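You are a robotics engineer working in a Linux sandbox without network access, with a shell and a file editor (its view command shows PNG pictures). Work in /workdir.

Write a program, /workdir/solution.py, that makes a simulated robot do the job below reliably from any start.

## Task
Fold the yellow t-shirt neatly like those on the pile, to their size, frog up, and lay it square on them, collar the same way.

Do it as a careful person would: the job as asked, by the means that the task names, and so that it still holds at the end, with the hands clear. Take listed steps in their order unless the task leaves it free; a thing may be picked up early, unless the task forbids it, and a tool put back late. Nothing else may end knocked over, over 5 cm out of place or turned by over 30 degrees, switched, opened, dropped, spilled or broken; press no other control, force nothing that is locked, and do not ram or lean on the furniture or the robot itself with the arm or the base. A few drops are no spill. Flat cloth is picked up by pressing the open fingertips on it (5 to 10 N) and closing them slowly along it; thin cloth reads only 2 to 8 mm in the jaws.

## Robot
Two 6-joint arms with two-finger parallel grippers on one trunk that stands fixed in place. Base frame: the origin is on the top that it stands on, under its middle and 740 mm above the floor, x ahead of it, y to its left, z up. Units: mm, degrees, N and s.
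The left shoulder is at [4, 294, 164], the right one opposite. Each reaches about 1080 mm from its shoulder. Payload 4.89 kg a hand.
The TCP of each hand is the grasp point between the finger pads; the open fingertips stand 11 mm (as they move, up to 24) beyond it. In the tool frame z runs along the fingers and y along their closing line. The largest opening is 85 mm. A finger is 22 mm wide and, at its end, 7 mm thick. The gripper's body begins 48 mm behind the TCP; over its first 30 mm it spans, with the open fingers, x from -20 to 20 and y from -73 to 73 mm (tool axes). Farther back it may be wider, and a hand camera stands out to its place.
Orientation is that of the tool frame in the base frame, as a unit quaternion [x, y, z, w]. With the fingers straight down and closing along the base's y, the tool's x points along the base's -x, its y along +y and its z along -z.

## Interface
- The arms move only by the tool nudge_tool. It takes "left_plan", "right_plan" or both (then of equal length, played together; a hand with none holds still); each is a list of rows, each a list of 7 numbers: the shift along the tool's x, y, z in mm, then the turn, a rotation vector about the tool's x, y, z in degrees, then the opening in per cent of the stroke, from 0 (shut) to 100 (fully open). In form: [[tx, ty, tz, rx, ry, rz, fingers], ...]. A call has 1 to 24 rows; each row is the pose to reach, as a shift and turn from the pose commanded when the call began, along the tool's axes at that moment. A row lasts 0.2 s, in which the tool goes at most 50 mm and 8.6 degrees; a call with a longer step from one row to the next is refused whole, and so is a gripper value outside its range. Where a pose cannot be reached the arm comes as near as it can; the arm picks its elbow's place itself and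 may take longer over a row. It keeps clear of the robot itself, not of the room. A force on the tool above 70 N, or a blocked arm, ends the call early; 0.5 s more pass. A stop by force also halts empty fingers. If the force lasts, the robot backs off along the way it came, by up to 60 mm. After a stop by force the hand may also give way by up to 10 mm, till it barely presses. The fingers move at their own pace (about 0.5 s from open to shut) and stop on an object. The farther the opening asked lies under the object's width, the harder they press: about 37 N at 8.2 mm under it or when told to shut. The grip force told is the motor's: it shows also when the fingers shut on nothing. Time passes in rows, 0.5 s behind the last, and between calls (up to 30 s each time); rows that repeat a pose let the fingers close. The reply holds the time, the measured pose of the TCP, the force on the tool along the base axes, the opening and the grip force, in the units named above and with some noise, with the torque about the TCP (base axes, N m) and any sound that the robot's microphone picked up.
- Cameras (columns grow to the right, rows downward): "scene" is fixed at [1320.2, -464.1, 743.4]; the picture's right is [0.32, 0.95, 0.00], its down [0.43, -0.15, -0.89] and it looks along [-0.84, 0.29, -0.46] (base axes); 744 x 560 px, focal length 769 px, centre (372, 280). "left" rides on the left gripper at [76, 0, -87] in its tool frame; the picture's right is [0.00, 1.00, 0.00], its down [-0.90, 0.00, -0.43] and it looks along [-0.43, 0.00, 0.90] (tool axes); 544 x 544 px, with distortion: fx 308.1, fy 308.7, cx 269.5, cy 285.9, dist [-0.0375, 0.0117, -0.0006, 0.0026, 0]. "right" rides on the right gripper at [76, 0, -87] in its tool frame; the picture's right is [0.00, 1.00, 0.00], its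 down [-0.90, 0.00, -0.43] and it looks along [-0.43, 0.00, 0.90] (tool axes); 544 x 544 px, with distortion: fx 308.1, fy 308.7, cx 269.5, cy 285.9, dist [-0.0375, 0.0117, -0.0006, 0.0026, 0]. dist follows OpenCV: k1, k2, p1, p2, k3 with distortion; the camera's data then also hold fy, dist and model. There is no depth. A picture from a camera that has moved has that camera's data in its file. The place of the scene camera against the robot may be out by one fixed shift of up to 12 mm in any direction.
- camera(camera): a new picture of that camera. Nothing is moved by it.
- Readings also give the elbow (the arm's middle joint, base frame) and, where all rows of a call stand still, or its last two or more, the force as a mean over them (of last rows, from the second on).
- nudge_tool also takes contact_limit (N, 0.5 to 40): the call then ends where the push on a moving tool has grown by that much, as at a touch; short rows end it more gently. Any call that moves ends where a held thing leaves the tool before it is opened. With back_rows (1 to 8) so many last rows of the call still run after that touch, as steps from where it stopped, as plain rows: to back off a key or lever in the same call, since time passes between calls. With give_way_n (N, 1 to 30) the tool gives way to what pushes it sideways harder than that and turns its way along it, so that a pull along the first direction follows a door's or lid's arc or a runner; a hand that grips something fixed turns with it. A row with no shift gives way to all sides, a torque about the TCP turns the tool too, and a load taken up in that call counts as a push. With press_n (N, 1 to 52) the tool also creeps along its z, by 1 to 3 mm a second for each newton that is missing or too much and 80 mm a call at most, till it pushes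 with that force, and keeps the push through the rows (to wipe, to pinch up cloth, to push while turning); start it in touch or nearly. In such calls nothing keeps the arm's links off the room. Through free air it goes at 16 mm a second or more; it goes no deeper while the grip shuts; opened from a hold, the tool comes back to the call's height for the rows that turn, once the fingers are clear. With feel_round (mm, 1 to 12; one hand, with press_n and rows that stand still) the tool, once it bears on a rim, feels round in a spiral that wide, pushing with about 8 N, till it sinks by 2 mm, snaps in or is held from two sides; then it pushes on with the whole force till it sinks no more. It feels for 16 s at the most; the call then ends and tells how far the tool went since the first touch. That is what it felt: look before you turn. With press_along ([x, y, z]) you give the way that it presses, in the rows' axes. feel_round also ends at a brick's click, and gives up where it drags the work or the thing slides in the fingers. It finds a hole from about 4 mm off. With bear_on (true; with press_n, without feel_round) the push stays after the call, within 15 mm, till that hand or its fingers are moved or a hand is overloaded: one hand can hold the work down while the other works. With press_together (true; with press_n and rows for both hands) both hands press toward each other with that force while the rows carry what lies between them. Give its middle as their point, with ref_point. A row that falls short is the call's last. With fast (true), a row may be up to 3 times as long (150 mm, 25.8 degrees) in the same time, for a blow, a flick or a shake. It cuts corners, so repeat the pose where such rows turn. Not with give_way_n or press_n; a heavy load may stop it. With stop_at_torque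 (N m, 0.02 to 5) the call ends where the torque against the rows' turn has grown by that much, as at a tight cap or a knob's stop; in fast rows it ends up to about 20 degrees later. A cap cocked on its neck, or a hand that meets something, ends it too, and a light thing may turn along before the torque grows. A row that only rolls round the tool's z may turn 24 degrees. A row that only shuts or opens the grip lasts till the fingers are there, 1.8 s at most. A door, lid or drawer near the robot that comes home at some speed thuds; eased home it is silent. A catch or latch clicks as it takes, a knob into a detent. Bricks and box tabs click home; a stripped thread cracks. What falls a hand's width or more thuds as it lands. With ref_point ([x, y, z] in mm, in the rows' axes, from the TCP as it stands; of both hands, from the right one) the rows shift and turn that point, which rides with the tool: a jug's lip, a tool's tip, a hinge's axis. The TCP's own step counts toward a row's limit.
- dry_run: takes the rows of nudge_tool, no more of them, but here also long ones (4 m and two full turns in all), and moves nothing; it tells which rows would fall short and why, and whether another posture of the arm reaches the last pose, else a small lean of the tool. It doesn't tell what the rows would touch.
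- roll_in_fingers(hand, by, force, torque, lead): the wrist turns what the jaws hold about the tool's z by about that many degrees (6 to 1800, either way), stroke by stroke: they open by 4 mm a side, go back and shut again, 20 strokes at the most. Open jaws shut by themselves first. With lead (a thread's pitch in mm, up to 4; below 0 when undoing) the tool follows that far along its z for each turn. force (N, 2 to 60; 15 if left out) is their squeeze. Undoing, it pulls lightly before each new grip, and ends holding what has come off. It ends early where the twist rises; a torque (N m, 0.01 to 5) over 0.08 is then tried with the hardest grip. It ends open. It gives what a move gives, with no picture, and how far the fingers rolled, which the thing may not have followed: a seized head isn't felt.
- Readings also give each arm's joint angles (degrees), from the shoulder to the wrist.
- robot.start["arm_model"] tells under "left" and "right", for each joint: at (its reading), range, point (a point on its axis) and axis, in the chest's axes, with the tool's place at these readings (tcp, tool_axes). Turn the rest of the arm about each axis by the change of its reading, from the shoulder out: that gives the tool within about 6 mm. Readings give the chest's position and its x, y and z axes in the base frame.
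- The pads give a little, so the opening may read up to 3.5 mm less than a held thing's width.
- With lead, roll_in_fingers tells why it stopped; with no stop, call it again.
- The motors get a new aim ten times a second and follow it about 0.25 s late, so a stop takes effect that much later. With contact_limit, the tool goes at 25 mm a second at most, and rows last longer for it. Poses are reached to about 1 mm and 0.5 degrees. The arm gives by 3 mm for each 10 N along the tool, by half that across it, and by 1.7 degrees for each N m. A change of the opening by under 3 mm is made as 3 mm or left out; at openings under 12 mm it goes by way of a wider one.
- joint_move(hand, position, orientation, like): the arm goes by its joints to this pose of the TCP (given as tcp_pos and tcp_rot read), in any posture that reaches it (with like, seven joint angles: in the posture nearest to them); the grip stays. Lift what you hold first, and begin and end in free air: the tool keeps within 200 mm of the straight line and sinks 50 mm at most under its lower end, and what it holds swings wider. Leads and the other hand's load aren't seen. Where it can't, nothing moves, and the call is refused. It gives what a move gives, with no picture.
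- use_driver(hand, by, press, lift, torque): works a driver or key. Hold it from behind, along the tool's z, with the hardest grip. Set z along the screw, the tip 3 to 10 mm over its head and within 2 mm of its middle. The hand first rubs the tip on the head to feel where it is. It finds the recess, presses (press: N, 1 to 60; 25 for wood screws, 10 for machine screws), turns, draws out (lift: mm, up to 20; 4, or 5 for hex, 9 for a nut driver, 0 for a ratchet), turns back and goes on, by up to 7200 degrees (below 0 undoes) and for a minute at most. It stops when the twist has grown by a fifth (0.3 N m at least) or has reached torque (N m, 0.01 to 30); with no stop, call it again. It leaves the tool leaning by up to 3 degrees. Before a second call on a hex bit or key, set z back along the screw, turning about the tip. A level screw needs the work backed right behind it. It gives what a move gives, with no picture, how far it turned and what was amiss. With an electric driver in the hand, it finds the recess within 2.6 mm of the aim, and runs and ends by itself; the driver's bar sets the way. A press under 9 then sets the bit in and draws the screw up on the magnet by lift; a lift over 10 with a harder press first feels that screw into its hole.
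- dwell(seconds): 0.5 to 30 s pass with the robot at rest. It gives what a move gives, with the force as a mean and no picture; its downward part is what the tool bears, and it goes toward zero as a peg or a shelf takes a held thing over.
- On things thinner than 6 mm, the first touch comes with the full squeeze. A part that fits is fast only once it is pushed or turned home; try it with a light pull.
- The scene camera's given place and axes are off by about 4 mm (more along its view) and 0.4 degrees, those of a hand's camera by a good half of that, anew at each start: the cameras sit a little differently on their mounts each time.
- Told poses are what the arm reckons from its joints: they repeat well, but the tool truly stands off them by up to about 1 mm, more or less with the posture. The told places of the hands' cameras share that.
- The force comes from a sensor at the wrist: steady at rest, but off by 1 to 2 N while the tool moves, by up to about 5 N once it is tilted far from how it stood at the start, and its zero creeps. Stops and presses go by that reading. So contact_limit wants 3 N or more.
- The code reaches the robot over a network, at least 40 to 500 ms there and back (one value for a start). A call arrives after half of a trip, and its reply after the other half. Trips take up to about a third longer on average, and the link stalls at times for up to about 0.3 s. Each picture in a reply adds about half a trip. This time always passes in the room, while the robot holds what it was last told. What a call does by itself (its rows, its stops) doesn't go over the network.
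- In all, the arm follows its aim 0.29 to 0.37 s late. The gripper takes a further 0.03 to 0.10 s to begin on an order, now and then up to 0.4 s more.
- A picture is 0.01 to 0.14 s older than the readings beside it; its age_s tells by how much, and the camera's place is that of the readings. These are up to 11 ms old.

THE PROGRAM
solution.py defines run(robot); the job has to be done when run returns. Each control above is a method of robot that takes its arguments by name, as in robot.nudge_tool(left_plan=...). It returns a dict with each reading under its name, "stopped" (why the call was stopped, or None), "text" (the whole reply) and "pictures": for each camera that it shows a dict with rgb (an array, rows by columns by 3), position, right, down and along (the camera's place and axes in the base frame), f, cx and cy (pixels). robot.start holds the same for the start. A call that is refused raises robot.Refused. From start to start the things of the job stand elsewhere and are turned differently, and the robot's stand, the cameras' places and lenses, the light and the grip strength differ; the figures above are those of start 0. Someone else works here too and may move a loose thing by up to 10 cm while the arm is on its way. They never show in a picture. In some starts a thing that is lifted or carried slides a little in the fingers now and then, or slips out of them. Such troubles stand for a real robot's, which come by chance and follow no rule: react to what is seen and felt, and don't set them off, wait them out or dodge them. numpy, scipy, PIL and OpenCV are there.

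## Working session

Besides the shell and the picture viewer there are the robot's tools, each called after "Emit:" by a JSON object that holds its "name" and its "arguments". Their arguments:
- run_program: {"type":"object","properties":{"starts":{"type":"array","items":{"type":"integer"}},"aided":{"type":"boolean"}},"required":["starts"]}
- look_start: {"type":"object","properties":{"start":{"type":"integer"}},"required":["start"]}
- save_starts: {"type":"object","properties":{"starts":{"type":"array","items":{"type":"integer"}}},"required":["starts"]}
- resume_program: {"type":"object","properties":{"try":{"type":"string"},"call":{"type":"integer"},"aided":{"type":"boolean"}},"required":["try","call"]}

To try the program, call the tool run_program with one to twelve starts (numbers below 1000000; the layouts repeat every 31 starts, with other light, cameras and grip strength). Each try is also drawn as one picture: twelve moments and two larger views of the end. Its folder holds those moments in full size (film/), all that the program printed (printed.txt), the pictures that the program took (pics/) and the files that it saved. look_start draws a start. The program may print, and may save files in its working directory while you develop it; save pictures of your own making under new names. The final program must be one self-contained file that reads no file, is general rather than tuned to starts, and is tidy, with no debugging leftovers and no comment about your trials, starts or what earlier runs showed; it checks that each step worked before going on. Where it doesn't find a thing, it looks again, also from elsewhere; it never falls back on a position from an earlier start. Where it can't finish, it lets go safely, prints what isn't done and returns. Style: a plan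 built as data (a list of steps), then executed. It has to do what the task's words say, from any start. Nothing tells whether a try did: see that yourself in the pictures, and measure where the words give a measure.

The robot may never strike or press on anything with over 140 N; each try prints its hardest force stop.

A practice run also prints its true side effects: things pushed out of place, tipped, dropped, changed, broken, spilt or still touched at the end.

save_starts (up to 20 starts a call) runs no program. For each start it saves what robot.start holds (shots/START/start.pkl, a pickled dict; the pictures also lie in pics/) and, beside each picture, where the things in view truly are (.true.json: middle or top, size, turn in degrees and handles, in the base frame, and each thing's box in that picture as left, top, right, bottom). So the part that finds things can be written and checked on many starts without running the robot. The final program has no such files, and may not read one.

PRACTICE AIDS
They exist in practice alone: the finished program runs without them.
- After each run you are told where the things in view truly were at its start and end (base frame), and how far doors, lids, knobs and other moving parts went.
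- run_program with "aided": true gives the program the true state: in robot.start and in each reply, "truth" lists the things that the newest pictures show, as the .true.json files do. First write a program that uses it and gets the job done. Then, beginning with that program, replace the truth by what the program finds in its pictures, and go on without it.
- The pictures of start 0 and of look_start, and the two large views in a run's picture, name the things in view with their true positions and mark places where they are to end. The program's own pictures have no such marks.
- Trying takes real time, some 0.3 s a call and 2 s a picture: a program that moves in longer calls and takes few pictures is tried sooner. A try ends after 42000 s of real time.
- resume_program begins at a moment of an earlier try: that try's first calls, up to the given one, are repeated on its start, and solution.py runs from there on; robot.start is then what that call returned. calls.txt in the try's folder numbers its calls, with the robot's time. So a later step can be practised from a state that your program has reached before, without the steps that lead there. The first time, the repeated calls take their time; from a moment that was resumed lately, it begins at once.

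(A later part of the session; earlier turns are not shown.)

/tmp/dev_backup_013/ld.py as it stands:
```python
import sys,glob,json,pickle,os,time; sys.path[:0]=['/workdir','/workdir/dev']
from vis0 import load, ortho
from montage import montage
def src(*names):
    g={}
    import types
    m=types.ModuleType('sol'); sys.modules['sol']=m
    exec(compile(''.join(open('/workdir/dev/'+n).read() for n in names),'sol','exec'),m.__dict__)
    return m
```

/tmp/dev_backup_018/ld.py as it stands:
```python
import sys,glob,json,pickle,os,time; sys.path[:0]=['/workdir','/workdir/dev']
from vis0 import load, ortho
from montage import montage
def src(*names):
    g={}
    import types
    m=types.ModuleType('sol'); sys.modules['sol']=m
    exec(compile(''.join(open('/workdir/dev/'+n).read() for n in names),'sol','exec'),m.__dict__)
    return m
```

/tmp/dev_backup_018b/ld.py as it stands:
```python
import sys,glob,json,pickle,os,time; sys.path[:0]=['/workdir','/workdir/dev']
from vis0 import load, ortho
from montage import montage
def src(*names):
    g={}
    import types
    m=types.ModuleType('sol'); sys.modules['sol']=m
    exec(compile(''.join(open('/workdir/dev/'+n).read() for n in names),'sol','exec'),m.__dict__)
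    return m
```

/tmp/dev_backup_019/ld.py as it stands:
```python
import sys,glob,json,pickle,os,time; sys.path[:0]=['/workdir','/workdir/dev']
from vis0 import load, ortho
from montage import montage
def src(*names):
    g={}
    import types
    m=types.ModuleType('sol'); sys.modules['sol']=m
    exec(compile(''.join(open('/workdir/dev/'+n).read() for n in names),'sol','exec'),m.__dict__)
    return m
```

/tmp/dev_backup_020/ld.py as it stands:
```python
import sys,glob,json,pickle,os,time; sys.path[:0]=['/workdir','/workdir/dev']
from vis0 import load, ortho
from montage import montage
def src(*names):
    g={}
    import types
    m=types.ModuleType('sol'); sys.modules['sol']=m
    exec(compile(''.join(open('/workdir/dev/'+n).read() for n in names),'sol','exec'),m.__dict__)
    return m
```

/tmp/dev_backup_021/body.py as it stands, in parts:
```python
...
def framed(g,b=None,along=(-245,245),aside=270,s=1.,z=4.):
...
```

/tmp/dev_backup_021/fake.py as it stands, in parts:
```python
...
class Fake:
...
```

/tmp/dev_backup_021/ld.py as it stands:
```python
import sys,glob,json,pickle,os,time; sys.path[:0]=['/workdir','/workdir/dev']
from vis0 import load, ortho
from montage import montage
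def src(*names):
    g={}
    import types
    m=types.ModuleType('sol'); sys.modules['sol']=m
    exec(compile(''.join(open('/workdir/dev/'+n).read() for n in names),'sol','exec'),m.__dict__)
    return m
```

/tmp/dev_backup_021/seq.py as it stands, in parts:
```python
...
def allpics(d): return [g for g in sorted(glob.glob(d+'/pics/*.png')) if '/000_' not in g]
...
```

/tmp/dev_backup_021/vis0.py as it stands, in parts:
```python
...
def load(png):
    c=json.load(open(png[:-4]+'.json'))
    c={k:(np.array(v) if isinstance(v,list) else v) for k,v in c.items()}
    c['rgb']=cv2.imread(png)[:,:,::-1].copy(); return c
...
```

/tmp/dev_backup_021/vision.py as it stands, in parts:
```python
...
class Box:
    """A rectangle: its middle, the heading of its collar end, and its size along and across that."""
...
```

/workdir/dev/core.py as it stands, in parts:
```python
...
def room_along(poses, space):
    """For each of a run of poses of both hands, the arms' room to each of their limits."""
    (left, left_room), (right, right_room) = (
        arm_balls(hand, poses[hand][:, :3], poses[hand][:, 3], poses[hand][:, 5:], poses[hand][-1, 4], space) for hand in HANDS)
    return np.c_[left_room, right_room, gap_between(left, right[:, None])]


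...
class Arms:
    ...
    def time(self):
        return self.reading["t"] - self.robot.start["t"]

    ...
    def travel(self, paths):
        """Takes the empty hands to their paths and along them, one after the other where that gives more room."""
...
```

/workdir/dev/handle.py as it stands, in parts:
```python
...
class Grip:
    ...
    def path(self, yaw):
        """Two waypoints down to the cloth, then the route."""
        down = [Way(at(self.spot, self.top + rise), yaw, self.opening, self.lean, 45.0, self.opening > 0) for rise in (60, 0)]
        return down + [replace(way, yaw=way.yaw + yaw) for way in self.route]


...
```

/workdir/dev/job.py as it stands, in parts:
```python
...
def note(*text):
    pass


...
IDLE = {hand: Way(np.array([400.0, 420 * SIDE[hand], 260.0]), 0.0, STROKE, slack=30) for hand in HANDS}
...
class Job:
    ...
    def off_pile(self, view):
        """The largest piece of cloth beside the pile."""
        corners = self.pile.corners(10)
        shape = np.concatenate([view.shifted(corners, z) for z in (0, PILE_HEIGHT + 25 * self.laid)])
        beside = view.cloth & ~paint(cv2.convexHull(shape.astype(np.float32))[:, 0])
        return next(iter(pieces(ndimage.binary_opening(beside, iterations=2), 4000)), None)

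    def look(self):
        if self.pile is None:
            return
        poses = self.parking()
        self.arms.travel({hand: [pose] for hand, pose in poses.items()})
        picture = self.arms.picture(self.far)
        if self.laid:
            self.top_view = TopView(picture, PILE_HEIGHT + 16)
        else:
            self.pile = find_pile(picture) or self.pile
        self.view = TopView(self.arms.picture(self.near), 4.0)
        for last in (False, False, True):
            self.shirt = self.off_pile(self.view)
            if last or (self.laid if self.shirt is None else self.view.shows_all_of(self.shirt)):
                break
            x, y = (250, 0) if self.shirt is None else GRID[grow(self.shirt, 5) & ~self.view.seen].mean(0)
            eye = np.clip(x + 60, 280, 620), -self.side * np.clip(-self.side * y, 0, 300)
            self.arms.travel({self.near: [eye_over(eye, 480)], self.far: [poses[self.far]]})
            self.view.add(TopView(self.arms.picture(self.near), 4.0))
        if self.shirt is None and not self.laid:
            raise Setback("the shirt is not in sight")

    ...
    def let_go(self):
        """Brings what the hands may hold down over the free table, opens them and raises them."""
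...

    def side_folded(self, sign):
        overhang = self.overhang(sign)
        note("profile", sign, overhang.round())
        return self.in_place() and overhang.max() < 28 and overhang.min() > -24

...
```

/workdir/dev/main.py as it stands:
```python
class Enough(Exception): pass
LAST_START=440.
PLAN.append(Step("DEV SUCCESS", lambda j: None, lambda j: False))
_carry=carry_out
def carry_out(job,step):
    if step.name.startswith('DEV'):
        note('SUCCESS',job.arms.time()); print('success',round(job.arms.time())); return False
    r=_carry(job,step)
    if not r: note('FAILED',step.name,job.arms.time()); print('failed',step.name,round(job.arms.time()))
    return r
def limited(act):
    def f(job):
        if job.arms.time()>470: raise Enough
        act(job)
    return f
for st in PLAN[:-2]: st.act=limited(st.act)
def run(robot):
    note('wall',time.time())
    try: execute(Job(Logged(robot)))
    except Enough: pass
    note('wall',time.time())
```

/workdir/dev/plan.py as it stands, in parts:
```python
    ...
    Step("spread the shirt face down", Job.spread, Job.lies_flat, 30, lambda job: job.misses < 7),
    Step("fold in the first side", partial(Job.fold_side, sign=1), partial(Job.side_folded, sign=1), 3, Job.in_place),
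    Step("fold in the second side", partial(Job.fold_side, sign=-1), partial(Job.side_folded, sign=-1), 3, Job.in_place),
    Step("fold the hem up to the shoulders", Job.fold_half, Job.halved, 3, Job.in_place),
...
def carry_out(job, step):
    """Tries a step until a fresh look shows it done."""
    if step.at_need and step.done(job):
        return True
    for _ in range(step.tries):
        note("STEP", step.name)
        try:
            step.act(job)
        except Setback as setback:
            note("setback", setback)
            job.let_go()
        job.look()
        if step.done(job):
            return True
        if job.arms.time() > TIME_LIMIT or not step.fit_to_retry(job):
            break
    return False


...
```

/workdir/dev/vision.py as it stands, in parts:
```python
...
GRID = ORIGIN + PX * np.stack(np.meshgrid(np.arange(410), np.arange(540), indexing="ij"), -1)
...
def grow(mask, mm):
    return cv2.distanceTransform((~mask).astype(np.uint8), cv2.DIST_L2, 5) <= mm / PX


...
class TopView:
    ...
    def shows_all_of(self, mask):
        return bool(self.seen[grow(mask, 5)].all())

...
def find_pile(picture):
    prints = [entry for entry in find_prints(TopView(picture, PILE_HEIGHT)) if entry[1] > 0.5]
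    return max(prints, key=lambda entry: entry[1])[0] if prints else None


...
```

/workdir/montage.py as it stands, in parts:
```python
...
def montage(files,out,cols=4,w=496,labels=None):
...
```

```bash
cd /workdir && python3 - <<'EOF'
def sub(path, a, b):
    s=open(path).read(); assert s.count(a)==1,(path,a,s.count(a)); open(path,'w').write(s.replace(a,b))
C,V,H,J,P=['dev/%s.py'%n for n in 'core vision handle job plan'.split()]
sub(J,'''        for last in (False, False, True):
            self.shirt = self.off_pile(self.view)
            if last or (self.laid if self.shirt is None else self.view.shows_all_of(self.shirt)):
                break
            x, y = (250, 0) if self.shirt is None else GRID[grow(self.shirt, 5) & ~self.view.seen].mean(0)
''','''        for elsewhere in ((250, 0), (500, -250 * self.side), None):
            self.shirt = self.off_pile(self.view)
            if not elsewhere or (self.laid if self.shirt is None else self.view.shows_all_of(self.shirt)):
                break
            x, y = elsewhere if self.shirt is None else GRID[grow(self.shirt, 5) & ~self.view.seen].mean(0)
''')
sub(J,'''    def side_folded(self, sign):
        overhang = self.overhang(sign)
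        note("profile", sign, overhang.round())
''','''    def sides_folded(self, signs):
        overhang = np.concatenate([self.overhang(sign) for sign in signs])
        note("profile", signs, overhang.round())
''')
sub(P,'partial(Job.side_folded, sign=1)','partial(Job.sides_folded, signs=[1])')
sub(P,'partial(Job.side_folded, sign=-1)','partial(Job.sides_folded, signs=[1, -1])')
sub(P,'''            step.act(job)
        except Setback as setback:
            note("setback", setback)
            job.let_go()
        job.look()
''','''            step.act(job)
            job.look()
        except Setback as setback:
            note("setback", setback)
            job.let_go()
            job.look()
''')
EOF
cat > /tmp/lg.py <<'EOF'
import sys; sys.path.insert(0,'/workdir/dev')
from fake import *
np.set_printoptions(precision=0,suppress=True,linewidth=250)
S=src("core.py","vision.py","handle.py","job.py")
W=S.Way
for name,ways in {'one near body':{'right':W(np.array([140.,-60,300]),20.,0.),'left':S.IDLE['left']},
  'two over pile':{'right':W(np.array([330.,240,240]),70.,0.),'left':W(np.array([370.,360,240]),-110.,0.)},
  'two far':{'right':W(np.array([660.,-140,440]),0.,0.),'left':W(np.array([660.,140,440]),0.,0.)},
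  'two near':{'right':W(np.array([150.,-210,360]),90.,0.),'left':W(np.array([150.,200,360]),90.,0.)},
  'far hand on pile':{'left':W(np.array([310.,250,300]),-45.,0.),'right':S.IDLE['right']},
  'down':{'right':W(np.array([230.,-65,5]),90.,0.),'left':W(np.array([230.,55,5]),-90.,0.)}}.items():
    f=Fake(4); j=S.Job(f); j.side=1.; j.edge=643; j.arms.space.side['right']+=70
    j.arms.travel({h:[w] for h,w in ways.items()}); t=f.o['t']
    send=j.arms.send
    def sd(rows,**k):
        print(name,'room',S.room_along(rows,j.arms.space).min().round(),{h:r[-1] for h,r in rows.items()}); return send(rows,**k)
    j.arms.send=sd; t0=time.time(); j.let_go(); print('   t',f.o['t']-t,time.time()-t0)
EOF
python3 /tmp/lg.py; python3 dev/smoke.py 020_start136 2>&1 | grep -v PIC | head -5; ./mk.sh core.py vision.py handle.py job.py plan.py devwrap.py main.py; python3 -m pyflakes solution.py 2>&1 | head; cp -r dev /tmp/dev_backup_022
```

```text
one near body room 10.0 {'left': array([400., 420., 260.,   0.,  85.,  -9.,  -9.]), 'right': array([350., -60., 150.,  20.,  50.,   0.,   9.])}
   t 4.2 0.24916911125183105
two over pile room 12.0 {'left': array([ 370.,   60.,  150., -110.,   50.,    0.,    0.]), 'right': array([330., -60., 150.,  70.,  50.,   0.,  -9.])}
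   t 4.3999999999999995 0.18946027755737305
two far room 61.0 {'left': array([493., 140., 150.,   0.,  50.,   0.,   0.]), 'right': array([ 493., -140.,  150.,    0.,   50.,    0.,    0.])}
   t 4.6 0.27379369735717773
two near room 35.0 {'left': array([350., 200., 150.,  90.,  50.,   9.,   9.]), 'right': array([ 350., -210.,  150.,   90.,   50.,    0.,   -9.])}
   t 4.4 0.26445436477661133
far hand on pile room 14.0 {'left': array([350.,   0., 150., -45.,  50.,   0.,   0.]), 'right': array([ 400., -420.,  260.,    0.,   85.,    0.,    0.])}
   t 4.4 0.22353219985961914
down room 13.0 {'left': array([230.,  55., 150., -90.,  50.,   9.,   0.]), 'right': array([230., -65., 150.,  90.,  50.,   0., -18.])}
   t 2.3 0.06343317031860352
success 184
Traceback (most recent call last):
  File "/workdir/dev/smoke.py", line 16, in <module>
    t=time.process_time(); S.run(f); print('cpu',time.process_time()-t)
                           ~~~~~^^^
python3.13: No module named pyflakes
```

Emit:
{"name": "run_program", "arguments": {"starts": [156,157,158,160,162,164,170,172,176,181,183,185], "aided": true}}

```text
start 156: the program ran to its end; ended at 497 s after 189 calls; force stops 0; side effects: none; picture: runs/022_start156/film.png
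truly, at the start (base frame, mm): yellow t-shirt middle [229.0, 80.0, 26.0], its own corners (two of the hem, then the upper outer ends) [[245.0, 68.0, 1.0], [228.0, 133.0, 1.0], [217.0, 174.0, 5.0], [272.0, -10.0, 1.0]], the middle of its top edge [261.0, 190.0, 1.0], 24% lying open; lid middle [590.0, 645.0, 66.0], turned -90.0 degrees; sprinkle dish middle [280.0, 620.0, 23.0], turned -90.0 degrees; take-home box middle [590.0, 645.0, 34.0], turned -90.0 degrees
truly, at the end (base frame, mm): yellow t-shirt middle [387.0, 55.0, 6.0], its own corners (two of the hem, then the upper outer ends) [[629.0, 171.0, 12.0], [596.0, -108.0, 2.0], [246.0, -99.0, 2.0], [284.0, 257.0, 13.0]], the middle of its top edge [197.0, 74.0, 2.0], 87% lying open; folded yellow t-shirt middle [160.0, -185.0, 31.0], turned -87.0 degrees
success 351

start 157: the program ran to its end; ended at 486 s after 208 calls; force stops 0; side effects: none; picture: runs/022_start157/film.png
truly, at the start (base frame, mm): yellow t-shirt middle [210.0, 71.0, 26.0], its own corners (two of the hem, then the upper outer ends) [[228.0, 67.0, 1.0], [186.0, 119.0, 1.0], [159.0, 152.0, 5.0], [285.0, 8.0, 1.0]], the middle of its top edge [193.0, 185.0, 1.0], 24% lying open; lid middle [590.0, 645.0, 66.0], turned -90.0 degrees; take-home box middle [590.0, 645.0, 34.0], turned -90.0 degrees; sprinkle dish middle [280.0, 620.0, 23.0], turned -90.0 degrees
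truly, at the end (base frame, mm): yellow t-shirt middle [436.0, 15.0, 8.0], its own corners (two of the hem, then the upper outer ends) [[395.0, -185.0, 2.0], [357.0, -86.0, 15.0], [279.0, 189.0, 6.0], [654.0, -59.0, 3.0]], the middle of its top edge [528.0, 152.0, 4.0], 71% lying open; folded yellow t-shirt middle [317.0, -333.0, 31.0], turned -109.0 degrees; folded yellow t-shirt middle [312.0, -338.0, 10.0], turned -111.0 degrees
failed fold the hem up to the shoulders 188
failed fold the hem up to the shoulders 394

start 158: the program ran to its end; ended at 488 s after 186 calls; force stops 0; side effects: none; picture: runs/022_start158/film.png
truly, at the start (base frame, mm): yellow t-shirt middle [345.0, -120.0, 26.0], its own corners (two of the hem, then the upper outer ends) [[327.0, -114.0, 1.0], [363.0, -170.0, 1.0], [387.0, -206.0, 5.0], [276.0, -49.0, 1.0]], the middle of its top edge [350.0, -235.0, 1.0], 24% lying open; empty portion cup middle [534.0, -584.0, 15.0], turned 90.0 degrees; empty portion cup middle [450.0, -616.0, 15.0], turned 90.0 degrees; empty portion cup middle [590.0, -610.0, 15.0], turned 90.0 degrees; folded yellow t-shirt middle [342.0, 301.0, 31.0], turned 70.0 degrees; sprinkle dish middle [320.0, -620.0, 23.0], turned 90.0 degrees; folded yellow t-shirt middle [347.0, 306.0, 10.0], turned 68.0 degrees; empty baking case middle [488.0, -706.0, 15.0], turned 90.0 degrees
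truly, at the end (base frame, mm): yellow t-shirt middle [518.0, 21.0, 10.0], its own corners (two of the hem, then the upper outer ends) [[575.0, -209.0, 11.0], [391.0, -75.0, 2.0], [514.0, 177.0, 1.0], [360.0, -7.0, 9.0]], the middle of its top edge [543.0, 171.0, 2.0], 47% lying open; folded yellow t-shirt middle [374.0, 303.0, 31.0], turned 69.0 degrees; folded yellow t-shirt middle [379.0, 307.0, 10.0], turned 66.0 degrees
failed smooth and square it on the pile 224

start 160: the program ran to its end; ended at 480 s after 201 calls; force stops 0; side effects: none; picture: runs/022_start160/film.png
truly, at the start (base frame, mm): yellow t-shirt middle [263.0, -110.0, 26.0], its own corners (two of the hem, then the upper outer ends) [[245.0, -107.0, 1.0], [291.0, -156.0, 1.0], [320.0, -186.0, 5.0], [182.0, -53.0, 1.0]], the middle of its top edge [290.0, -222.0, 1.0], 24% lying open; empty portion cup middle [484.0, -584.0, 15.0], turned 90.0 degrees; empty portion cup middle [400.0, -616.0, 15.0], turned 90.0 degrees; empty portion cup middle [540.0, -610.0, 15.0], turned 90.0 degrees; sprinkle dish middle [270.0, -620.0, 23.0], turned 90.0 degrees; folded yellow t-shirt middle [372.0, 277.0, 31.0], turned 85.0 degrees; empty baking case middle [438.0, -706.0, 15.0], turned 90.0 degrees; folded yellow t-shirt middle [374.0, 290.0, 10.0], turned 82.0 degrees; empty baking case middle [530.0, -720.0, 15.0], turned 90.0 degrees
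truly, at the end (base frame, mm): yellow t-shirt middle [430.0, -64.0, 10.0], its own corners (two of the hem, then the upper outer ends) [[555.0, -249.0, 6.0], [249.0, -226.0, 5.0], [261.0, 82.0, 25.0], [488.0, -1.0, 1.0]], the middle of its top edge [500.0, -6.0, 27.0], 61% lying open; folded yellow t-shirt middle [372.0, 277.0, 31.0], turned 85.0 degrees; folded yellow t-shirt middle [374.0, 290.0, 10.0], turned 82.0 degrees
success 302

start 162: the program ran to its end; ended at 481 s after 193 calls; force stops 0; side effects: none; picture: runs/022_start162/film.png
truly, at the start (base frame, mm): yellow t-shirt middle [281.0, -149.0, 26.0], its own corners (two of the hem, then the upper outer ends) [[265.0, -139.0, 1.0], [287.0, -202.0, 1.0], [302.0, -241.0, 5.0], [230.0, -64.0, 1.0]], the middle of its top edge [260.0, -262.0, 1.0], 24% lying open; empty portion cup middle [434.0, -584.0, 15.0], turned 90.0 degrees; empty portion cup middle [490.0, -610.0, 15.0], turned 90.0 degrees; empty portion cup middle [350.0, -616.0, 15.0], turned 90.0 degrees; empty baking case middle [388.0, -706.0, 15.0], turned 90.0 degrees; empty baking case middle [480.0, -720.0, 15.0], turned 90.0 degrees; sprinkle dish middle [220.0, -620.0, 23.0], turned 90.0 degrees; empty baking case middle [296.0, -732.0, 15.0], turned 90.0 degrees; folded yellow t-shirt middle [212.0, 213.0, 31.0], turned 65.0 degrees; folded yellow t-shirt middle [218.0, 215.0, 10.0], turned 63.0 degrees
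truly, at the end (base frame, mm): yellow t-shirt middle [346.0, -81.0, 8.0], its own corners (two of the hem, then the upper outer ends) [[136.0, -112.0, 17.0], [143.0, -52.0, 14.0], [437.0, -115.0, 7.0], [420.0, -124.0, 24.0]], the middle of its top edge [543.0, -76.0, 2.0], 51% lying open; folded yellow t-shirt middle [212.0, 213.0, 31.0], turned 65.0 degrees; folded yellow t-shirt middle [218.0, 215.0, 10.0], turned 63.0 degrees

start 164: the program ran to its end; ended at 472 s after 192 calls; force stops 1, the hardest at 70 N; side effects: none; picture: runs/022_start164/film.png
truly, at the start (base frame, mm): yellow t-shirt middle [369.0, -109.0, 26.0], its own corners (two of the hem, then the upper outer ends) [[350.0, -109.0, 1.0], [401.0, -152.0, 1.0], [433.0, -179.0, 5.0], [282.0, -61.0, 1.0]], the middle of its top edge [407.0, -218.0, 1.0], 24% lying open; folded yellow t-shirt middle [462.0, 188.0, 31.0], turned 90.0 degrees; folded yellow t-shirt middle [463.0, 197.0, 10.0], turned 87.0 degrees; empty portion cup middle [534.0, -584.0, 15.0], turned 90.0 degrees; empty portion cup middle [450.0, -616.0, 15.0], turned 90.0 degrees; empty portion cup middle [590.0, -610.0, 15.0], turned 90.0 degrees; sprinkle dish middle [320.0, -620.0, 23.0], turned 90.0 degrees; empty baking case middle [488.0, -706.0, 15.0], turned 90.0 degrees; empty baking case middle [580.0, -720.0, 15.0], turned 90.0 degrees; empty baking case middle [396.0, -732.0, 15.0], turned 90.0 degrees
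truly, at the end (base frame, mm): yellow t-shirt middle [399.0, -120.0, 13.0], its own corners (two of the hem, then the upper outer ends) [[391.0, -403.0, 5.0], [386.0, -186.0, 2.0], [413.0, 80.0, 1.0], [408.0, -133.0, 1.0]], the middle of its top edge [404.0, 0.0, 11.0], 40% lying open; folded yellow t-shirt middle [462.0, 188.0, 31.0], turned 90.0 degrees; folded yellow t-shirt middle [463.0, 197.0, 10.0], turned 87.0 degrees
success 214

start 170: the program ran to its end; ended at 474 s after 188 calls; force stops 0; side effects: none; picture: runs/022_start170/film.png
truly, at the start (base frame, mm): yellow t-shirt middle [246.0, 119.0, 26.0], its own corners (two of the hem, then the upper outer ends) [[264.0, 113.0, 1.0], [228.0, 170.0, 1.0], [205.0, 205.0, 5.0], [314.0, 47.0, 1.0]], the middle of its top edge [243.0, 234.0, 1.0], 24% lying open; lid middle [590.0, 645.0, 66.0], turned -90.0 degrees; take-home box middle [590.0, 645.0, 34.0], turned -90.0 degrees; teaspoon middle [566.0, 793.0, 7.0], turned -4.0 degrees; sprinkle dish middle [280.0, 620.0, 23.0], turned -90.0 degrees; folded yellow t-shirt middle [285.0, -206.0, 31.0], turned -63.0 degrees; side plate middle [370.0, 760.0, 10.0], turned -90.0 degrees; folded yellow t-shirt middle [287.0, -218.0, 10.0], turned -65.0 degrees
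truly, at the end (base frame, mm): yellow t-shirt middle [444.0, 66.0, 14.0], its own corners (two of the hem, then the upper outer ends) [[431.0, 348.0, 2.0], [467.0, 126.0, 1.0], [450.0, -150.0, 5.0], [415.0, 99.0, 1.0]], the middle of its top edge [517.0, -56.0, 2.0], 39% lying open; folded yellow t-shirt middle [285.0, -206.0, 31.0], turned -63.0 degrees; folded yellow t-shirt middle [287.0, -218.0, 10.0], turned -65.0 degrees
success 223

start 172: the program ran to its end; ended at 447 s after 180 calls; force stops 0; side effects: none; picture: runs/022_start172/film.png
truly, at the start (base frame, mm): yellow t-shirt middle [226.0, 77.0, 26.0], its own corners (two of the hem, then the upper outer ends) [[245.0, 77.0, 1.0], [191.0, 118.0, 1.0], [158.0, 143.0, 5.0], [315.0, 34.0, 1.0]], the middle of its top edge [182.0, 183.0, 1.0], 24% lying open; lid middle [590.0, 645.0, 66.0], turned -90.0 degrees; take-home box middle [590.0, 645.0, 34.0], turned -90.0 degrees; sprinkle dish middle [280.0, 620.0, 23.0], turned -90.0 degrees; folded yellow t-shirt middle [271.0, -212.0, 31.0], turned -77.0 degrees; folded yellow t-shirt middle [273.0, -214.0, 10.0], turned -79.0 degrees
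truly, at the end (base frame, mm): yellow t-shirt middle [263.0, -216.0, 55.0], its own corners (two of the hem, then the upper outer ends) [[342.0, -163.0, 49.0], [343.0, -217.0, 55.0], [310.0, -216.0, 54.0], [308.0, -248.0, 59.0]], the middle of its top edge [358.0, -181.0, 47.0], 26% lying open; folded yellow t-shirt middle [271.0, -212.0, 31.0], turned -77.0 degrees; folded yellow t-shirt middle [273.0, -214.0, 10.0], turned -79.0 degrees
success 204
success 446

start 176: the program ran to its end; ended at 474 s after 193 calls; force stops 0; side effects: none; picture: runs/022_start176/film.png
truly, at the start (base frame, mm): yellow t-shirt middle [293.0, 128.0, 26.0], its own corners (two of the hem, then the upper outer ends) [[310.0, 120.0, 1.0], [283.0, 181.0, 1.0], [265.0, 219.0, 5.0], [351.0, 47.0, 1.0]], the middle of its top edge [306.0, 243.0, 1.0], 24% lying open; lid middle [590.0, 645.0, 66.0], turned -90.0 degrees; teaspoon middle [566.0, 793.0, 7.0], turned -4.0 degrees; side plate middle [370.0, 760.0, 10.0], turned -90.0 degrees; folded yellow t-shirt middle [294.0, -326.0, 31.0], turned -122.0 degrees
truly, at the end (base frame, mm): yellow t-shirt middle [449.0, 92.0, 8.0], its own corners (two of the hem, then the upper outer ends) [[658.0, 107.0, 2.0], [577.0, -108.0, 2.0], [334.0, -81.0, 4.0], [434.0, 280.0, 1.0]], the middle of its top edge [381.0, 168.0, 14.0], 71% lying open; folded yellow t-shirt middle [294.0, -326.0, 31.0], turned -122.0 degrees; folded yellow t-shirt middle [287.0, -328.0, 10.0], turned -125.0 degrees
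success 292

start 181: the program ran to its end; ended at 472 s after 180 calls; force stops 0; side effects: none; picture: runs/022_start181/film.png
truly, at the start (base frame, mm): yellow t-shirt middle [288.0, -64.0, 26.0], its own corners (two of the hem, then the upper outer ends) [[269.0, -61.0, 1.0], [314.0, -110.0, 1.0], [343.0, -141.0, 5.0], [208.0, -5.0, 1.0]], the middle of its top edge [312.0, -176.0, 1.0], 24% lying open; empty portion cup middle [434.0, -584.0, 15.0], turned 90.0 degrees; empty portion cup middle [490.0, -610.0, 15.0], turned 90.0 degrees; empty portion cup middle [350.0, -616.0, 15.0], turned 90.0 degrees; empty baking case middle [480.0, -720.0, 15.0], turned 90.0 degrees; empty baking case middle [388.0, -706.0, 15.0], turned 90.0 degrees; folded yellow t-shirt middle [330.0, 169.0, 31.0], turned 113.0 degrees; folded yellow t-shirt middle [328.0, 178.0, 10.0], turned 111.0 degrees; sprinkle dish middle [220.0, -620.0, 23.0], turned 90.0 degrees; empty baking case middle [296.0, -732.0, 15.0], turned 90.0 degrees
truly, at the end (base frame, mm): yellow t-shirt middle [306.0, -133.0, 8.0], its own corners (two of the hem, then the upper outer ends) [[89.0, -261.0, 2.0], [142.0, 36.0, 10.0], [465.0, 70.0, 16.0], [376.0, -375.0, 5.0]], the middle of its top edge [318.0, -129.0, 6.0], 70% lying open; folded yellow t-shirt middle [330.0, 169.0, 31.0], turned 113.0 degrees; folded yellow t-shirt middle [328.0, 178.0, 10.0], turned 111.0 degrees
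failed fold in the second side 176

start 183: the program ran to its end; ended at 470 s after 190 calls; force stops 0; side effects: none; picture: runs/022_start183/film.png
truly, at the start (base frame, mm): yellow t-shirt middle [441.0, -153.0, 26.0], its own corners (two of the hem, then the upper outer ends) [[424.0, -145.0, 1.0], [456.0, -204.0, 1.0], [476.0, -241.0, 5.0], [378.0, -76.0, 1.0]], the middle of its top edge [437.0, -268.0, 1.0], 24% lying open; folded yellow t-shirt middle [435.0, 227.0, 31.0], turned 73.0 degrees; folded yellow t-shirt middle [440.0, 234.0, 10.0], turned 70.0 degrees; empty portion cup middle [584.0, -584.0, 15.0], turned 90.0 degrees; empty portion cup middle [640.0, -610.0, 15.0], turned 90.0 degrees; empty portion cup middle [500.0, -616.0, 15.0], turned 90.0 degrees; empty baking case middle [538.0, -706.0, 15.0], turned 90.0 degrees; empty baking case middle [630.0, -720.0, 15.0], turned 90.0 degrees; sprinkle dish middle [370.0, -620.0, 23.0], turned 90.0 degrees; empty baking case middle [446.0, -732.0, 15.0], turned 90.0 degrees
truly, at the end (base frame, mm): yellow t-shirt middle [451.0, 210.0, 56.0], its own corners (two of the hem, then the upper outer ends) [[387.0, 150.0, 43.0], [387.0, 291.0, 48.0], [483.0, 255.0, 46.0], [348.0, 148.0, 41.0]], the middle of its top edge [343.0, 149.0, 48.0], 28% lying open; folded yellow t-shirt middle [455.0, 229.0, 31.0], turned 90.0 degrees; folded yellow t-shirt middle [456.0, 239.0, 10.0], turned 86.0 degrees
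success 206
failed turn the shirt over onto the pile 470

start 185: the program ran to its end; ended at 505 s after 194 calls; force stops 0; side effects: none; picture: runs/022_start185/film.png
truly, at the start (base frame, mm): yellow t-shirt middle [231.0, 51.0, 26.0], its own corners (two of the hem, then the upper outer ends) [[245.0, 39.0, 1.0], [234.0, 105.0, 1.0], [227.0, 146.0, 5.0], [265.0, -41.0, 1.0]], the middle of its top edge [273.0, 158.0, 1.0], 24% lying open; lid middle [590.0, 645.0, 66.0], turned -90.0 degrees; take-home box middle [590.0, 645.0, 34.0], turned -90.0 degrees; folded yellow t-shirt middle [279.0, -314.0, 31.0], turned -69.0 degrees
truly, at the end (base frame, mm): yellow t-shirt middle [280.0, -315.0, 54.0], its own corners (two of the hem, then the upper outer ends) [[349.0, -223.0, 51.0], [376.0, -304.0, 54.0], [265.0, -299.0, 62.0], [281.0, -282.0, 50.0]], the middle of its top edge [383.0, -282.0, 54.0], 28% lying open; folded yellow t-shirt middle [279.0, -314.0, 31.0], turned -69.0 degrees; folded yellow t-shirt middle [282.0, -321.0, 10.0], turned -72.0 degrees
success 252
success 504
```

```bash
cd /workdir; cat > dev/brief.py <<'EOF'
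import sys,re,glob
for d in sorted(g for p in sys.argv[1:] for g in glob.glob(p)):
    t=0; out=[]; walls=[]
    for l in open(d+'/log.txt'):
        m=re.match(r'#\d+ t=([\d.]+)',l)
        if m: t=float(m[1])
        if l.startswith('wall'): walls.append(float(l.split()[1]))
        if l.startswith('MOVE'): out.append(l[5:].strip())
        elif l.startswith('STEP') and 'spread' not in l and 'find' not in l: out.append('[%s@%.0f]'%({'first':'S1','second':'S2','hem':'H','over':'T','smooth':'sm'}[re.search('first|second|hem|over|smooth',l)[0]],t))
        elif l.startswith('setback'): out.append('!('+l[8:].strip()[:34]+')')
        elif l.startswith('no collar'): out.append('nocollar')
        elif l.startswith(('SUCCESS','FAILED')): out.append(l.split()[0]+'@%.0f\n    '%t)
    print(d[5:],'%.1fh'%((walls[-1]-walls[0])/3600) if walls else '','\n    ',' '.join(out))
EOF
python3 dev/brief.py 'runs/022*'
```

```text
022_start156 4.6h 
     one ends turn shoulders hem nocollar hem shoulders hem [S1@216] [S2@235] [H@254] [T@277] !(a pinch missed some of the layers) [T@302] [sm@338] SUCCESS@351
     one ends sleeves sleeves hem [S1@496]
022_start157 4.5h 
     one ends turn shoulders hem [S1@123] [S2@143] [H@163] FAILED@188
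     one one ends sleeves sleeves hem [S1@329] [S2@348] [H@368] FAILED@394
     one one ends sleeves
022_start158 4.7h 
     one ends hem [S1@84] [S2@105] [H@127] [T@151] [sm@184] [sm@199] [sm@212] FAILED@224
     one one !(a pinch came up empty) one one one one ends hem shoulders ends
022_start160 4.6h 
     one ends sleeves hem hem shoulders hem hem [S1@203] [S2@223] [H@241] [T@263] [sm@291] SUCCESS@302
     one ends hem ends sleeves hem shoulders
022_start162 4.2h 
     one ends hem hem shoulders hem hem shoulders ends one ends hem ends sleeves hem hem [S1@421] [S2@442] [S2@461] [H@480]
022_start164 4.6h 
     one ends sleeves hem [S1@104] [S2@123] [S2@144] [H@162] [T@184] SUCCESS@214
     one ends hem shoulders hem shoulders hem hem shoulders one
022_start170 4.5h 
     one ends turn shoulders hem [S1@127] [S2@148] [H@172] [T@194] SUCCESS@223
     one ends hem shoulders hem shoulders hem shoulders hem one
022_start172 4.5h 
     one ends sleeves hem [S1@101] [S2@120] [H@139] [T@163] [sm@192] SUCCESS@204
     one ends sleeves sleeves hem [S1@338] [S2@357] [H@379] [T@405] [sm@435] SUCCESS@446
    
022_start176 4.6h 
     one ends sleeves hem hem shoulders hem [S1@182] [S2@201] [H@222] [T@247] [sm@279] SUCCESS@292
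     one ends sleeves sleeves one ends sleeves
022_start181 3.8h 
     one ends sleeves hem [S1@112] [S2@133] !(a pinch came up empty) [S2@150] [S2@171] !(the arms have no room for a move) FAILED@176
     one ends sleeves hem !(the arms have no room for a move) hem !(the arms have no room for a move) hem !(the arms have no room for a move) hem !(the arms have no room for a move) hem !(the arms have no room for a move) hem !(the arms have no room for a move) one ends sleeves
022_start183 4.6h 
     one ends sleeves hem [S1@106] [S2@125] [H@144] [T@167] [sm@194] SUCCESS@206
     one one ends hem ends sleeves hem [S1@379] [S2@398] [H@418] [T@440] FAILED@470
    
022_start185 4.5h 
     one ends turn shoulders hem [S1@129] [S2@149] [H@168] [T@193] [sm@230] SUCCESS@252
     one ends hem shoulders hem [S1@379] [S2@398] [H@417] [T@442] [sm@480] SUCCESS@504
    
```

```bash
cd /workdir && cat > dev/laid.py <<'EOF'
# laid.py cols pats : every look at the shirt on the pile, in the pile's measured frame
import sys,re; sys.path.insert(0,'/workdir/dev')
from ld import *
import numpy as np, cv2, seq, onpile
S=onpile.S
def states(pats):
    for d in sorted(g for p in pats for g in glob.glob(p)):
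        L=open(d+'/log.txt').read().split('\n'); P=seq.allpics(d); k=-1; laid=False; pile=None; ref=None; cur=None
        for l in L:
            m=re.match(r'pile Box\(middle=array\(\[ *(-?[\d.]+) *, *(-?[\d.]+) *\]\), angle=(?:np.float64\()?(-?[\d.]+)',l)
            if m: pile=S.Box(np.array([float(m[1]),float(m[2])]),float(m[3]),214,182); hand='left' if pile.middle[1]>0 else 'right'
            if l.startswith('packet'): pile=S.find_pile(load(cur)) or pile if not laid else pile; laid=True
            if l.startswith('setback a pinch') and not any(1 for _ in ()): laid=laid and step!='turn'
            if l.startswith('STEP'): step=l.split()[1]
            if l.startswith('MOVE'): laid=False
            m=re.match(r'#\d+ pic (\w+) ?(.*)',l)
            if m:
                k+=1
                if pile and m[1]==hand and k<len(P):
                    cur=P[k]
                    if laid: yield d,cur,pile,json.loads(m[2]) if m[2] else {}
if __name__=='__main__':
    ims=[];lab=[]
    for d,g,p,T in states(sys.argv[2:]):
        ims.append(onpile.framed(g,*p.middle,p.angle,58.)); lab.append(d.split('start')[1]+'/'+g.split('/')[-1][:3]+' z%s'%T.get('top_z',''))
    montage(ims,'view/a.png',int(sys.argv[1]),min(600,1960//int(sys.argv[1])),lab)
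EOF
python3 dev/laid.py 6 'runs/022*'; grep -E "^(on pile|offsets|rough|stroke|SUCCESS|FAILED|packet)" runs/022*/log.txt | uniq | cut -c15-160
```

```text
156/log.txt:packet -31.49304823882564 207.39747568368483 1.3372179142832579 158.4762437470144 58.55237356732806
156/log.txt:packet -30.101914737347798 203.40684591209876 1.4598037545316416 149.75876064944657 65.0
156/log.txt:on pile [17.8  3. ] 7.853064356521315 16.403404122906608 6412.0
156/log.txt:rough 0.065 0.036
156/log.txt:offsets [ 16.   4. -14.]
156/log.txt:rough 0.065 0.036
156/log.txt:stroke [[[-57.0, 41.0], [-68.0, 60.0]], [[-41.0, -69.0], [-70.0, -52.0]]] 14.0
156/log.txt:on pile [ 6.7 12.9] 7.235734634100822 13.27984076768712 5716.0
156/log.txt:rough 0.047 0.033
156/log.txt:offsets [ 5.  9. -1.]
156/log.txt:SUCCESS 350.6
157/log.txt:FAILED fold the hem up to the shoulders 187.8
157/log.txt:FAILED fold the hem up to the shoulders 393.8
158/log.txt:packet -31.395010034319657 204.58663256131774 0.6215127736693447 154.8799834871478 58.80221214465274
158/log.txt:on pile [64.3 39.6] 9.064016706260077 31.059252663012188 5976.0
158/log.txt:offsets [62. 38. 24.]
158/log.txt:rough 0.049 0.053
158/log.txt:stroke [[[-9.0, 79.0], [-71.0, 53.0]], [[4.0, -31.0], [-71.0, -57.0]]] 14.0
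158/log.txt:on pile [16.5 15.8] 7.169269352011639 25.257863129851927 6032.0
158/log.txt:rough 0.034 0.036
158/log.txt:offsets [14. 10. -0.]
158/log.txt:rough 0.034 0.036
158/log.txt:stroke [[[-55.0, 55.0], [-71.0, 55.0]], [[-46.0, -55.0], [-71.0, -55.0]]] 12.5
158/log.txt:on pile [ 9.1 10.6] 2.777447918392511 25.682588276284804 5948.0
158/log.txt:rough 0.034 0.037
158/log.txt:offsets [ 7.  4. -1.]
158/log.txt:rough 0.034 0.037
158/log.txt:stroke [[[-60.0, 54.0], [-65.0, 55.0]], [[-56.0, -56.0], [-71.0, -54.0]]] 11.0
158/log.txt:on pile [8.  9.8] 2.160565962776502 25.75950813129745 5876.0
158/log.txt:rough 0.032 0.038
158/log.txt:offsets [ 6.  3. -1.]
158/log.txt:FAILED smooth and square it on the pile 224.3
160/log.txt:packet -28.002499516759563 204.70313031615632 -7.946763701598236 157.7056298329159 56.0
160/log.txt:on pile [29.9  3.3] -1.0231443815771968 28.76243937002593 5928.0
160/log.txt:offsets [28. 10. 15.]
160/log.txt:rough 0.023 0.035
160/log.txt:stroke [[[-35.0, 70.0], [-70.0, 52.0]], [[-39.0, -40.0], [-70.0, -58.0]]] 14.0
160/log.txt:on pile [ 3.5 -8.4] -0.908168004911289 9.465956406966555 5932.0
160/log.txt:rough 0.032 0.030
160/log.txt:offsets [1. 6. 2.]
160/log.txt:SUCCESS 301.5
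164/log.txt:packet -24.004535759732732 212.9025548342505 -5.382345701718755 156.32480405498603 60.10971538532982
164/log.txt:on pile [-2.2  2.4] 4.323859550634097 6.944935099420022 6316.0
164/log.txt:rough 0.029 0.024
164/log.txt:offsets [-4.  4. -1.]
164/log.txt:SUCCESS 213.9
170/log.txt:packet -24.98767770052378 205.7817933138252 2.4817931430190256 153.769471014349 56.0
170/log.txt:on pile [7.1 7.1] 3.2735396961961385 11.461218294805633 6124.0
170/log.txt:rough 0.033 0.031
170/log.txt:offsets [5. 5. 8.]
170/log.txt:SUCCESS 223.1
172/log.txt:packet -20.141305989477758 220.7459802660168 4.8874677778230975 155.78931961399883 60.797288855327565
172/log.txt:on pile [ 9.5 12.6] -1.0786354334097439 12.397001115841519 5968.0
172/log.txt:rough 0.042 0.033
172/log.txt:offsets [ 8.  4. 13.]
172/log.txt:rough 0.042 0.033
172/log.txt:stroke [[[-53.0, 68.0], [-69.0, 50.0]], [[-62.0, -42.0], [-66.0, -61.0]]] 14.0
172/log.txt:on pile [ 2.6 -2.5] -5.052365810443746 5.319655648343698 5772.0
172/log.txt:rough 0.040 0.036
172/log.txt:offsets [ 1. -6.  1.]
172/log.txt:SUCCESS 203.7
172/log.txt:packet -37.26971740342877 203.51483882026437 9.470369258048606 157.650331775086 64.84563259814291
172/log.txt:on pile [14.1 11.5] -5.201843483036953 14.861732697619601 5380.0
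172/log.txt:rough 0.027 0.032
172/log.txt:offsets [12.  1.  9.]
172/log.txt:rough 0.027 0.032
172/log.txt:stroke [[[-49.0, 64.0], [-70.0, 52.0]], [[-56.0, -46.0], [-69.0, -59.0]]] 14.0
172/log.txt:on pile [4.2 4.4] -2.5839641698533455 6.331352105574126 5584.0
172/log.txt:rough 0.028 0.033
172/log.txt:offsets [ 2. -1. -1.]
172/log.txt:SUCCESS 446.4
176/log.txt:packet -32.846281174960396 205.79478582054787 -9.892922287442865 161.64106699550825 56.0
176/log.txt:on pile [ 16.1 -18. ] 2.272749122257096 15.844412049789554 6220.0
176/log.txt:rough 0.041 0.028
176/log.txt:offsets [ 14.  -8. -14.]
176/log.txt:rough 0.041 0.028
176/log.txt:stroke [[[-54.0, 41.0], [-69.0, 60.0]], [[-48.0, -69.0], [-70.0, -51.0]]] 14.0
176/log.txt:on pile [ 2.9 -4.6] 2.4085999538245915 10.331060109788154 6048.0
176/log.txt:rough 0.037 0.030
176/log.txt:offsets [ 1. -1. -4.]
176/log.txt:SUCCESS 291.8
181/log.txt:FAILED fold in the second side 176.5
183/log.txt:packet -23.40842346320171 209.20191802365005 -5.161644442992262 155.11034148685184 56.0
183/log.txt:on pile [23.4 -4.2] -0.2621371504328067 28.574791343032103 5968.0
183/log.txt:offsets [21. -0.  4.]
183/log.txt:rough 0.028 0.038
183/log.txt:stroke [[[-42.0, 59.0], [-71.0, 54.0]], [[-45.0, -51.0], [-71.0, -56.0]]] 14.0
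183/log.txt:on pile [ 4.1 -6.1] 1.35776831302843 10.793744711479576 5820.0
183/log.txt:rough 0.030 0.035
183/log.txt:offsets [ 2. -0. -0.]
183/log.txt:SUCCESS 205.5
183/log.txt:packet -38.42885931762035 209.14083369080777 0.8982719495203639 155.56969300842806 74.0
183/log.txt:FAILED turn the shirt over onto the pile 470.0
185/log.txt:packet -33.770746617389435 197.68986445333394 0.8594487516541776 154.9606110707233 56.0
185/log.txt:on pile [19.9 -1.3] 9.47003534143272 17.650801257279397 6020.0
185/log.txt:rough 0.024 0.031
185/log.txt:offsets [ 18.   6. -19.]
185/log.txt:rough 0.024 0.031
185/log.txt:stroke [[[-58.0, 36.0], [-67.0, 61.0]], [[-36.0, -74.0], [-70.0, -52.0]]] 14.0
185/log.txt:on pile [6.8 9.9] 4.921703270750243 4.437087807770624 5856.0
185/log.txt:rough 0.023 0.030
185/log.txt:offsets [ 5. 11.  1.]
185/log.txt:SUCCESS 251.7
185/log.txt:packet -28.048104781452402 205.93639297512624 -2.8409011387218683 155.98449775657863 56.0
185/log.txt:on pile [15.3 -3.5] 6.228500813654705 15.067573870970506 5816.0
185/log.txt:rough 0.033 0.029
185/log.txt:offsets [ 13.  11. -13.]
185/log.txt:rough 0.033 0.029
185/log.txt:stroke [[[-63.0, 42.0], [-66.0, 61.0]], [[-41.0, -68.0], [-70.0, -52.0]]] 14.0
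185/log.txt:on pile [ 7.5 -0.8] 0.3305275591300756 14.345088186016852 5792.0
185/log.txt:rough 0.032 0.030
185/log.txt:offsets [ 5.  9. -2.]
185/log.txt:SUCCESS 504.3
```

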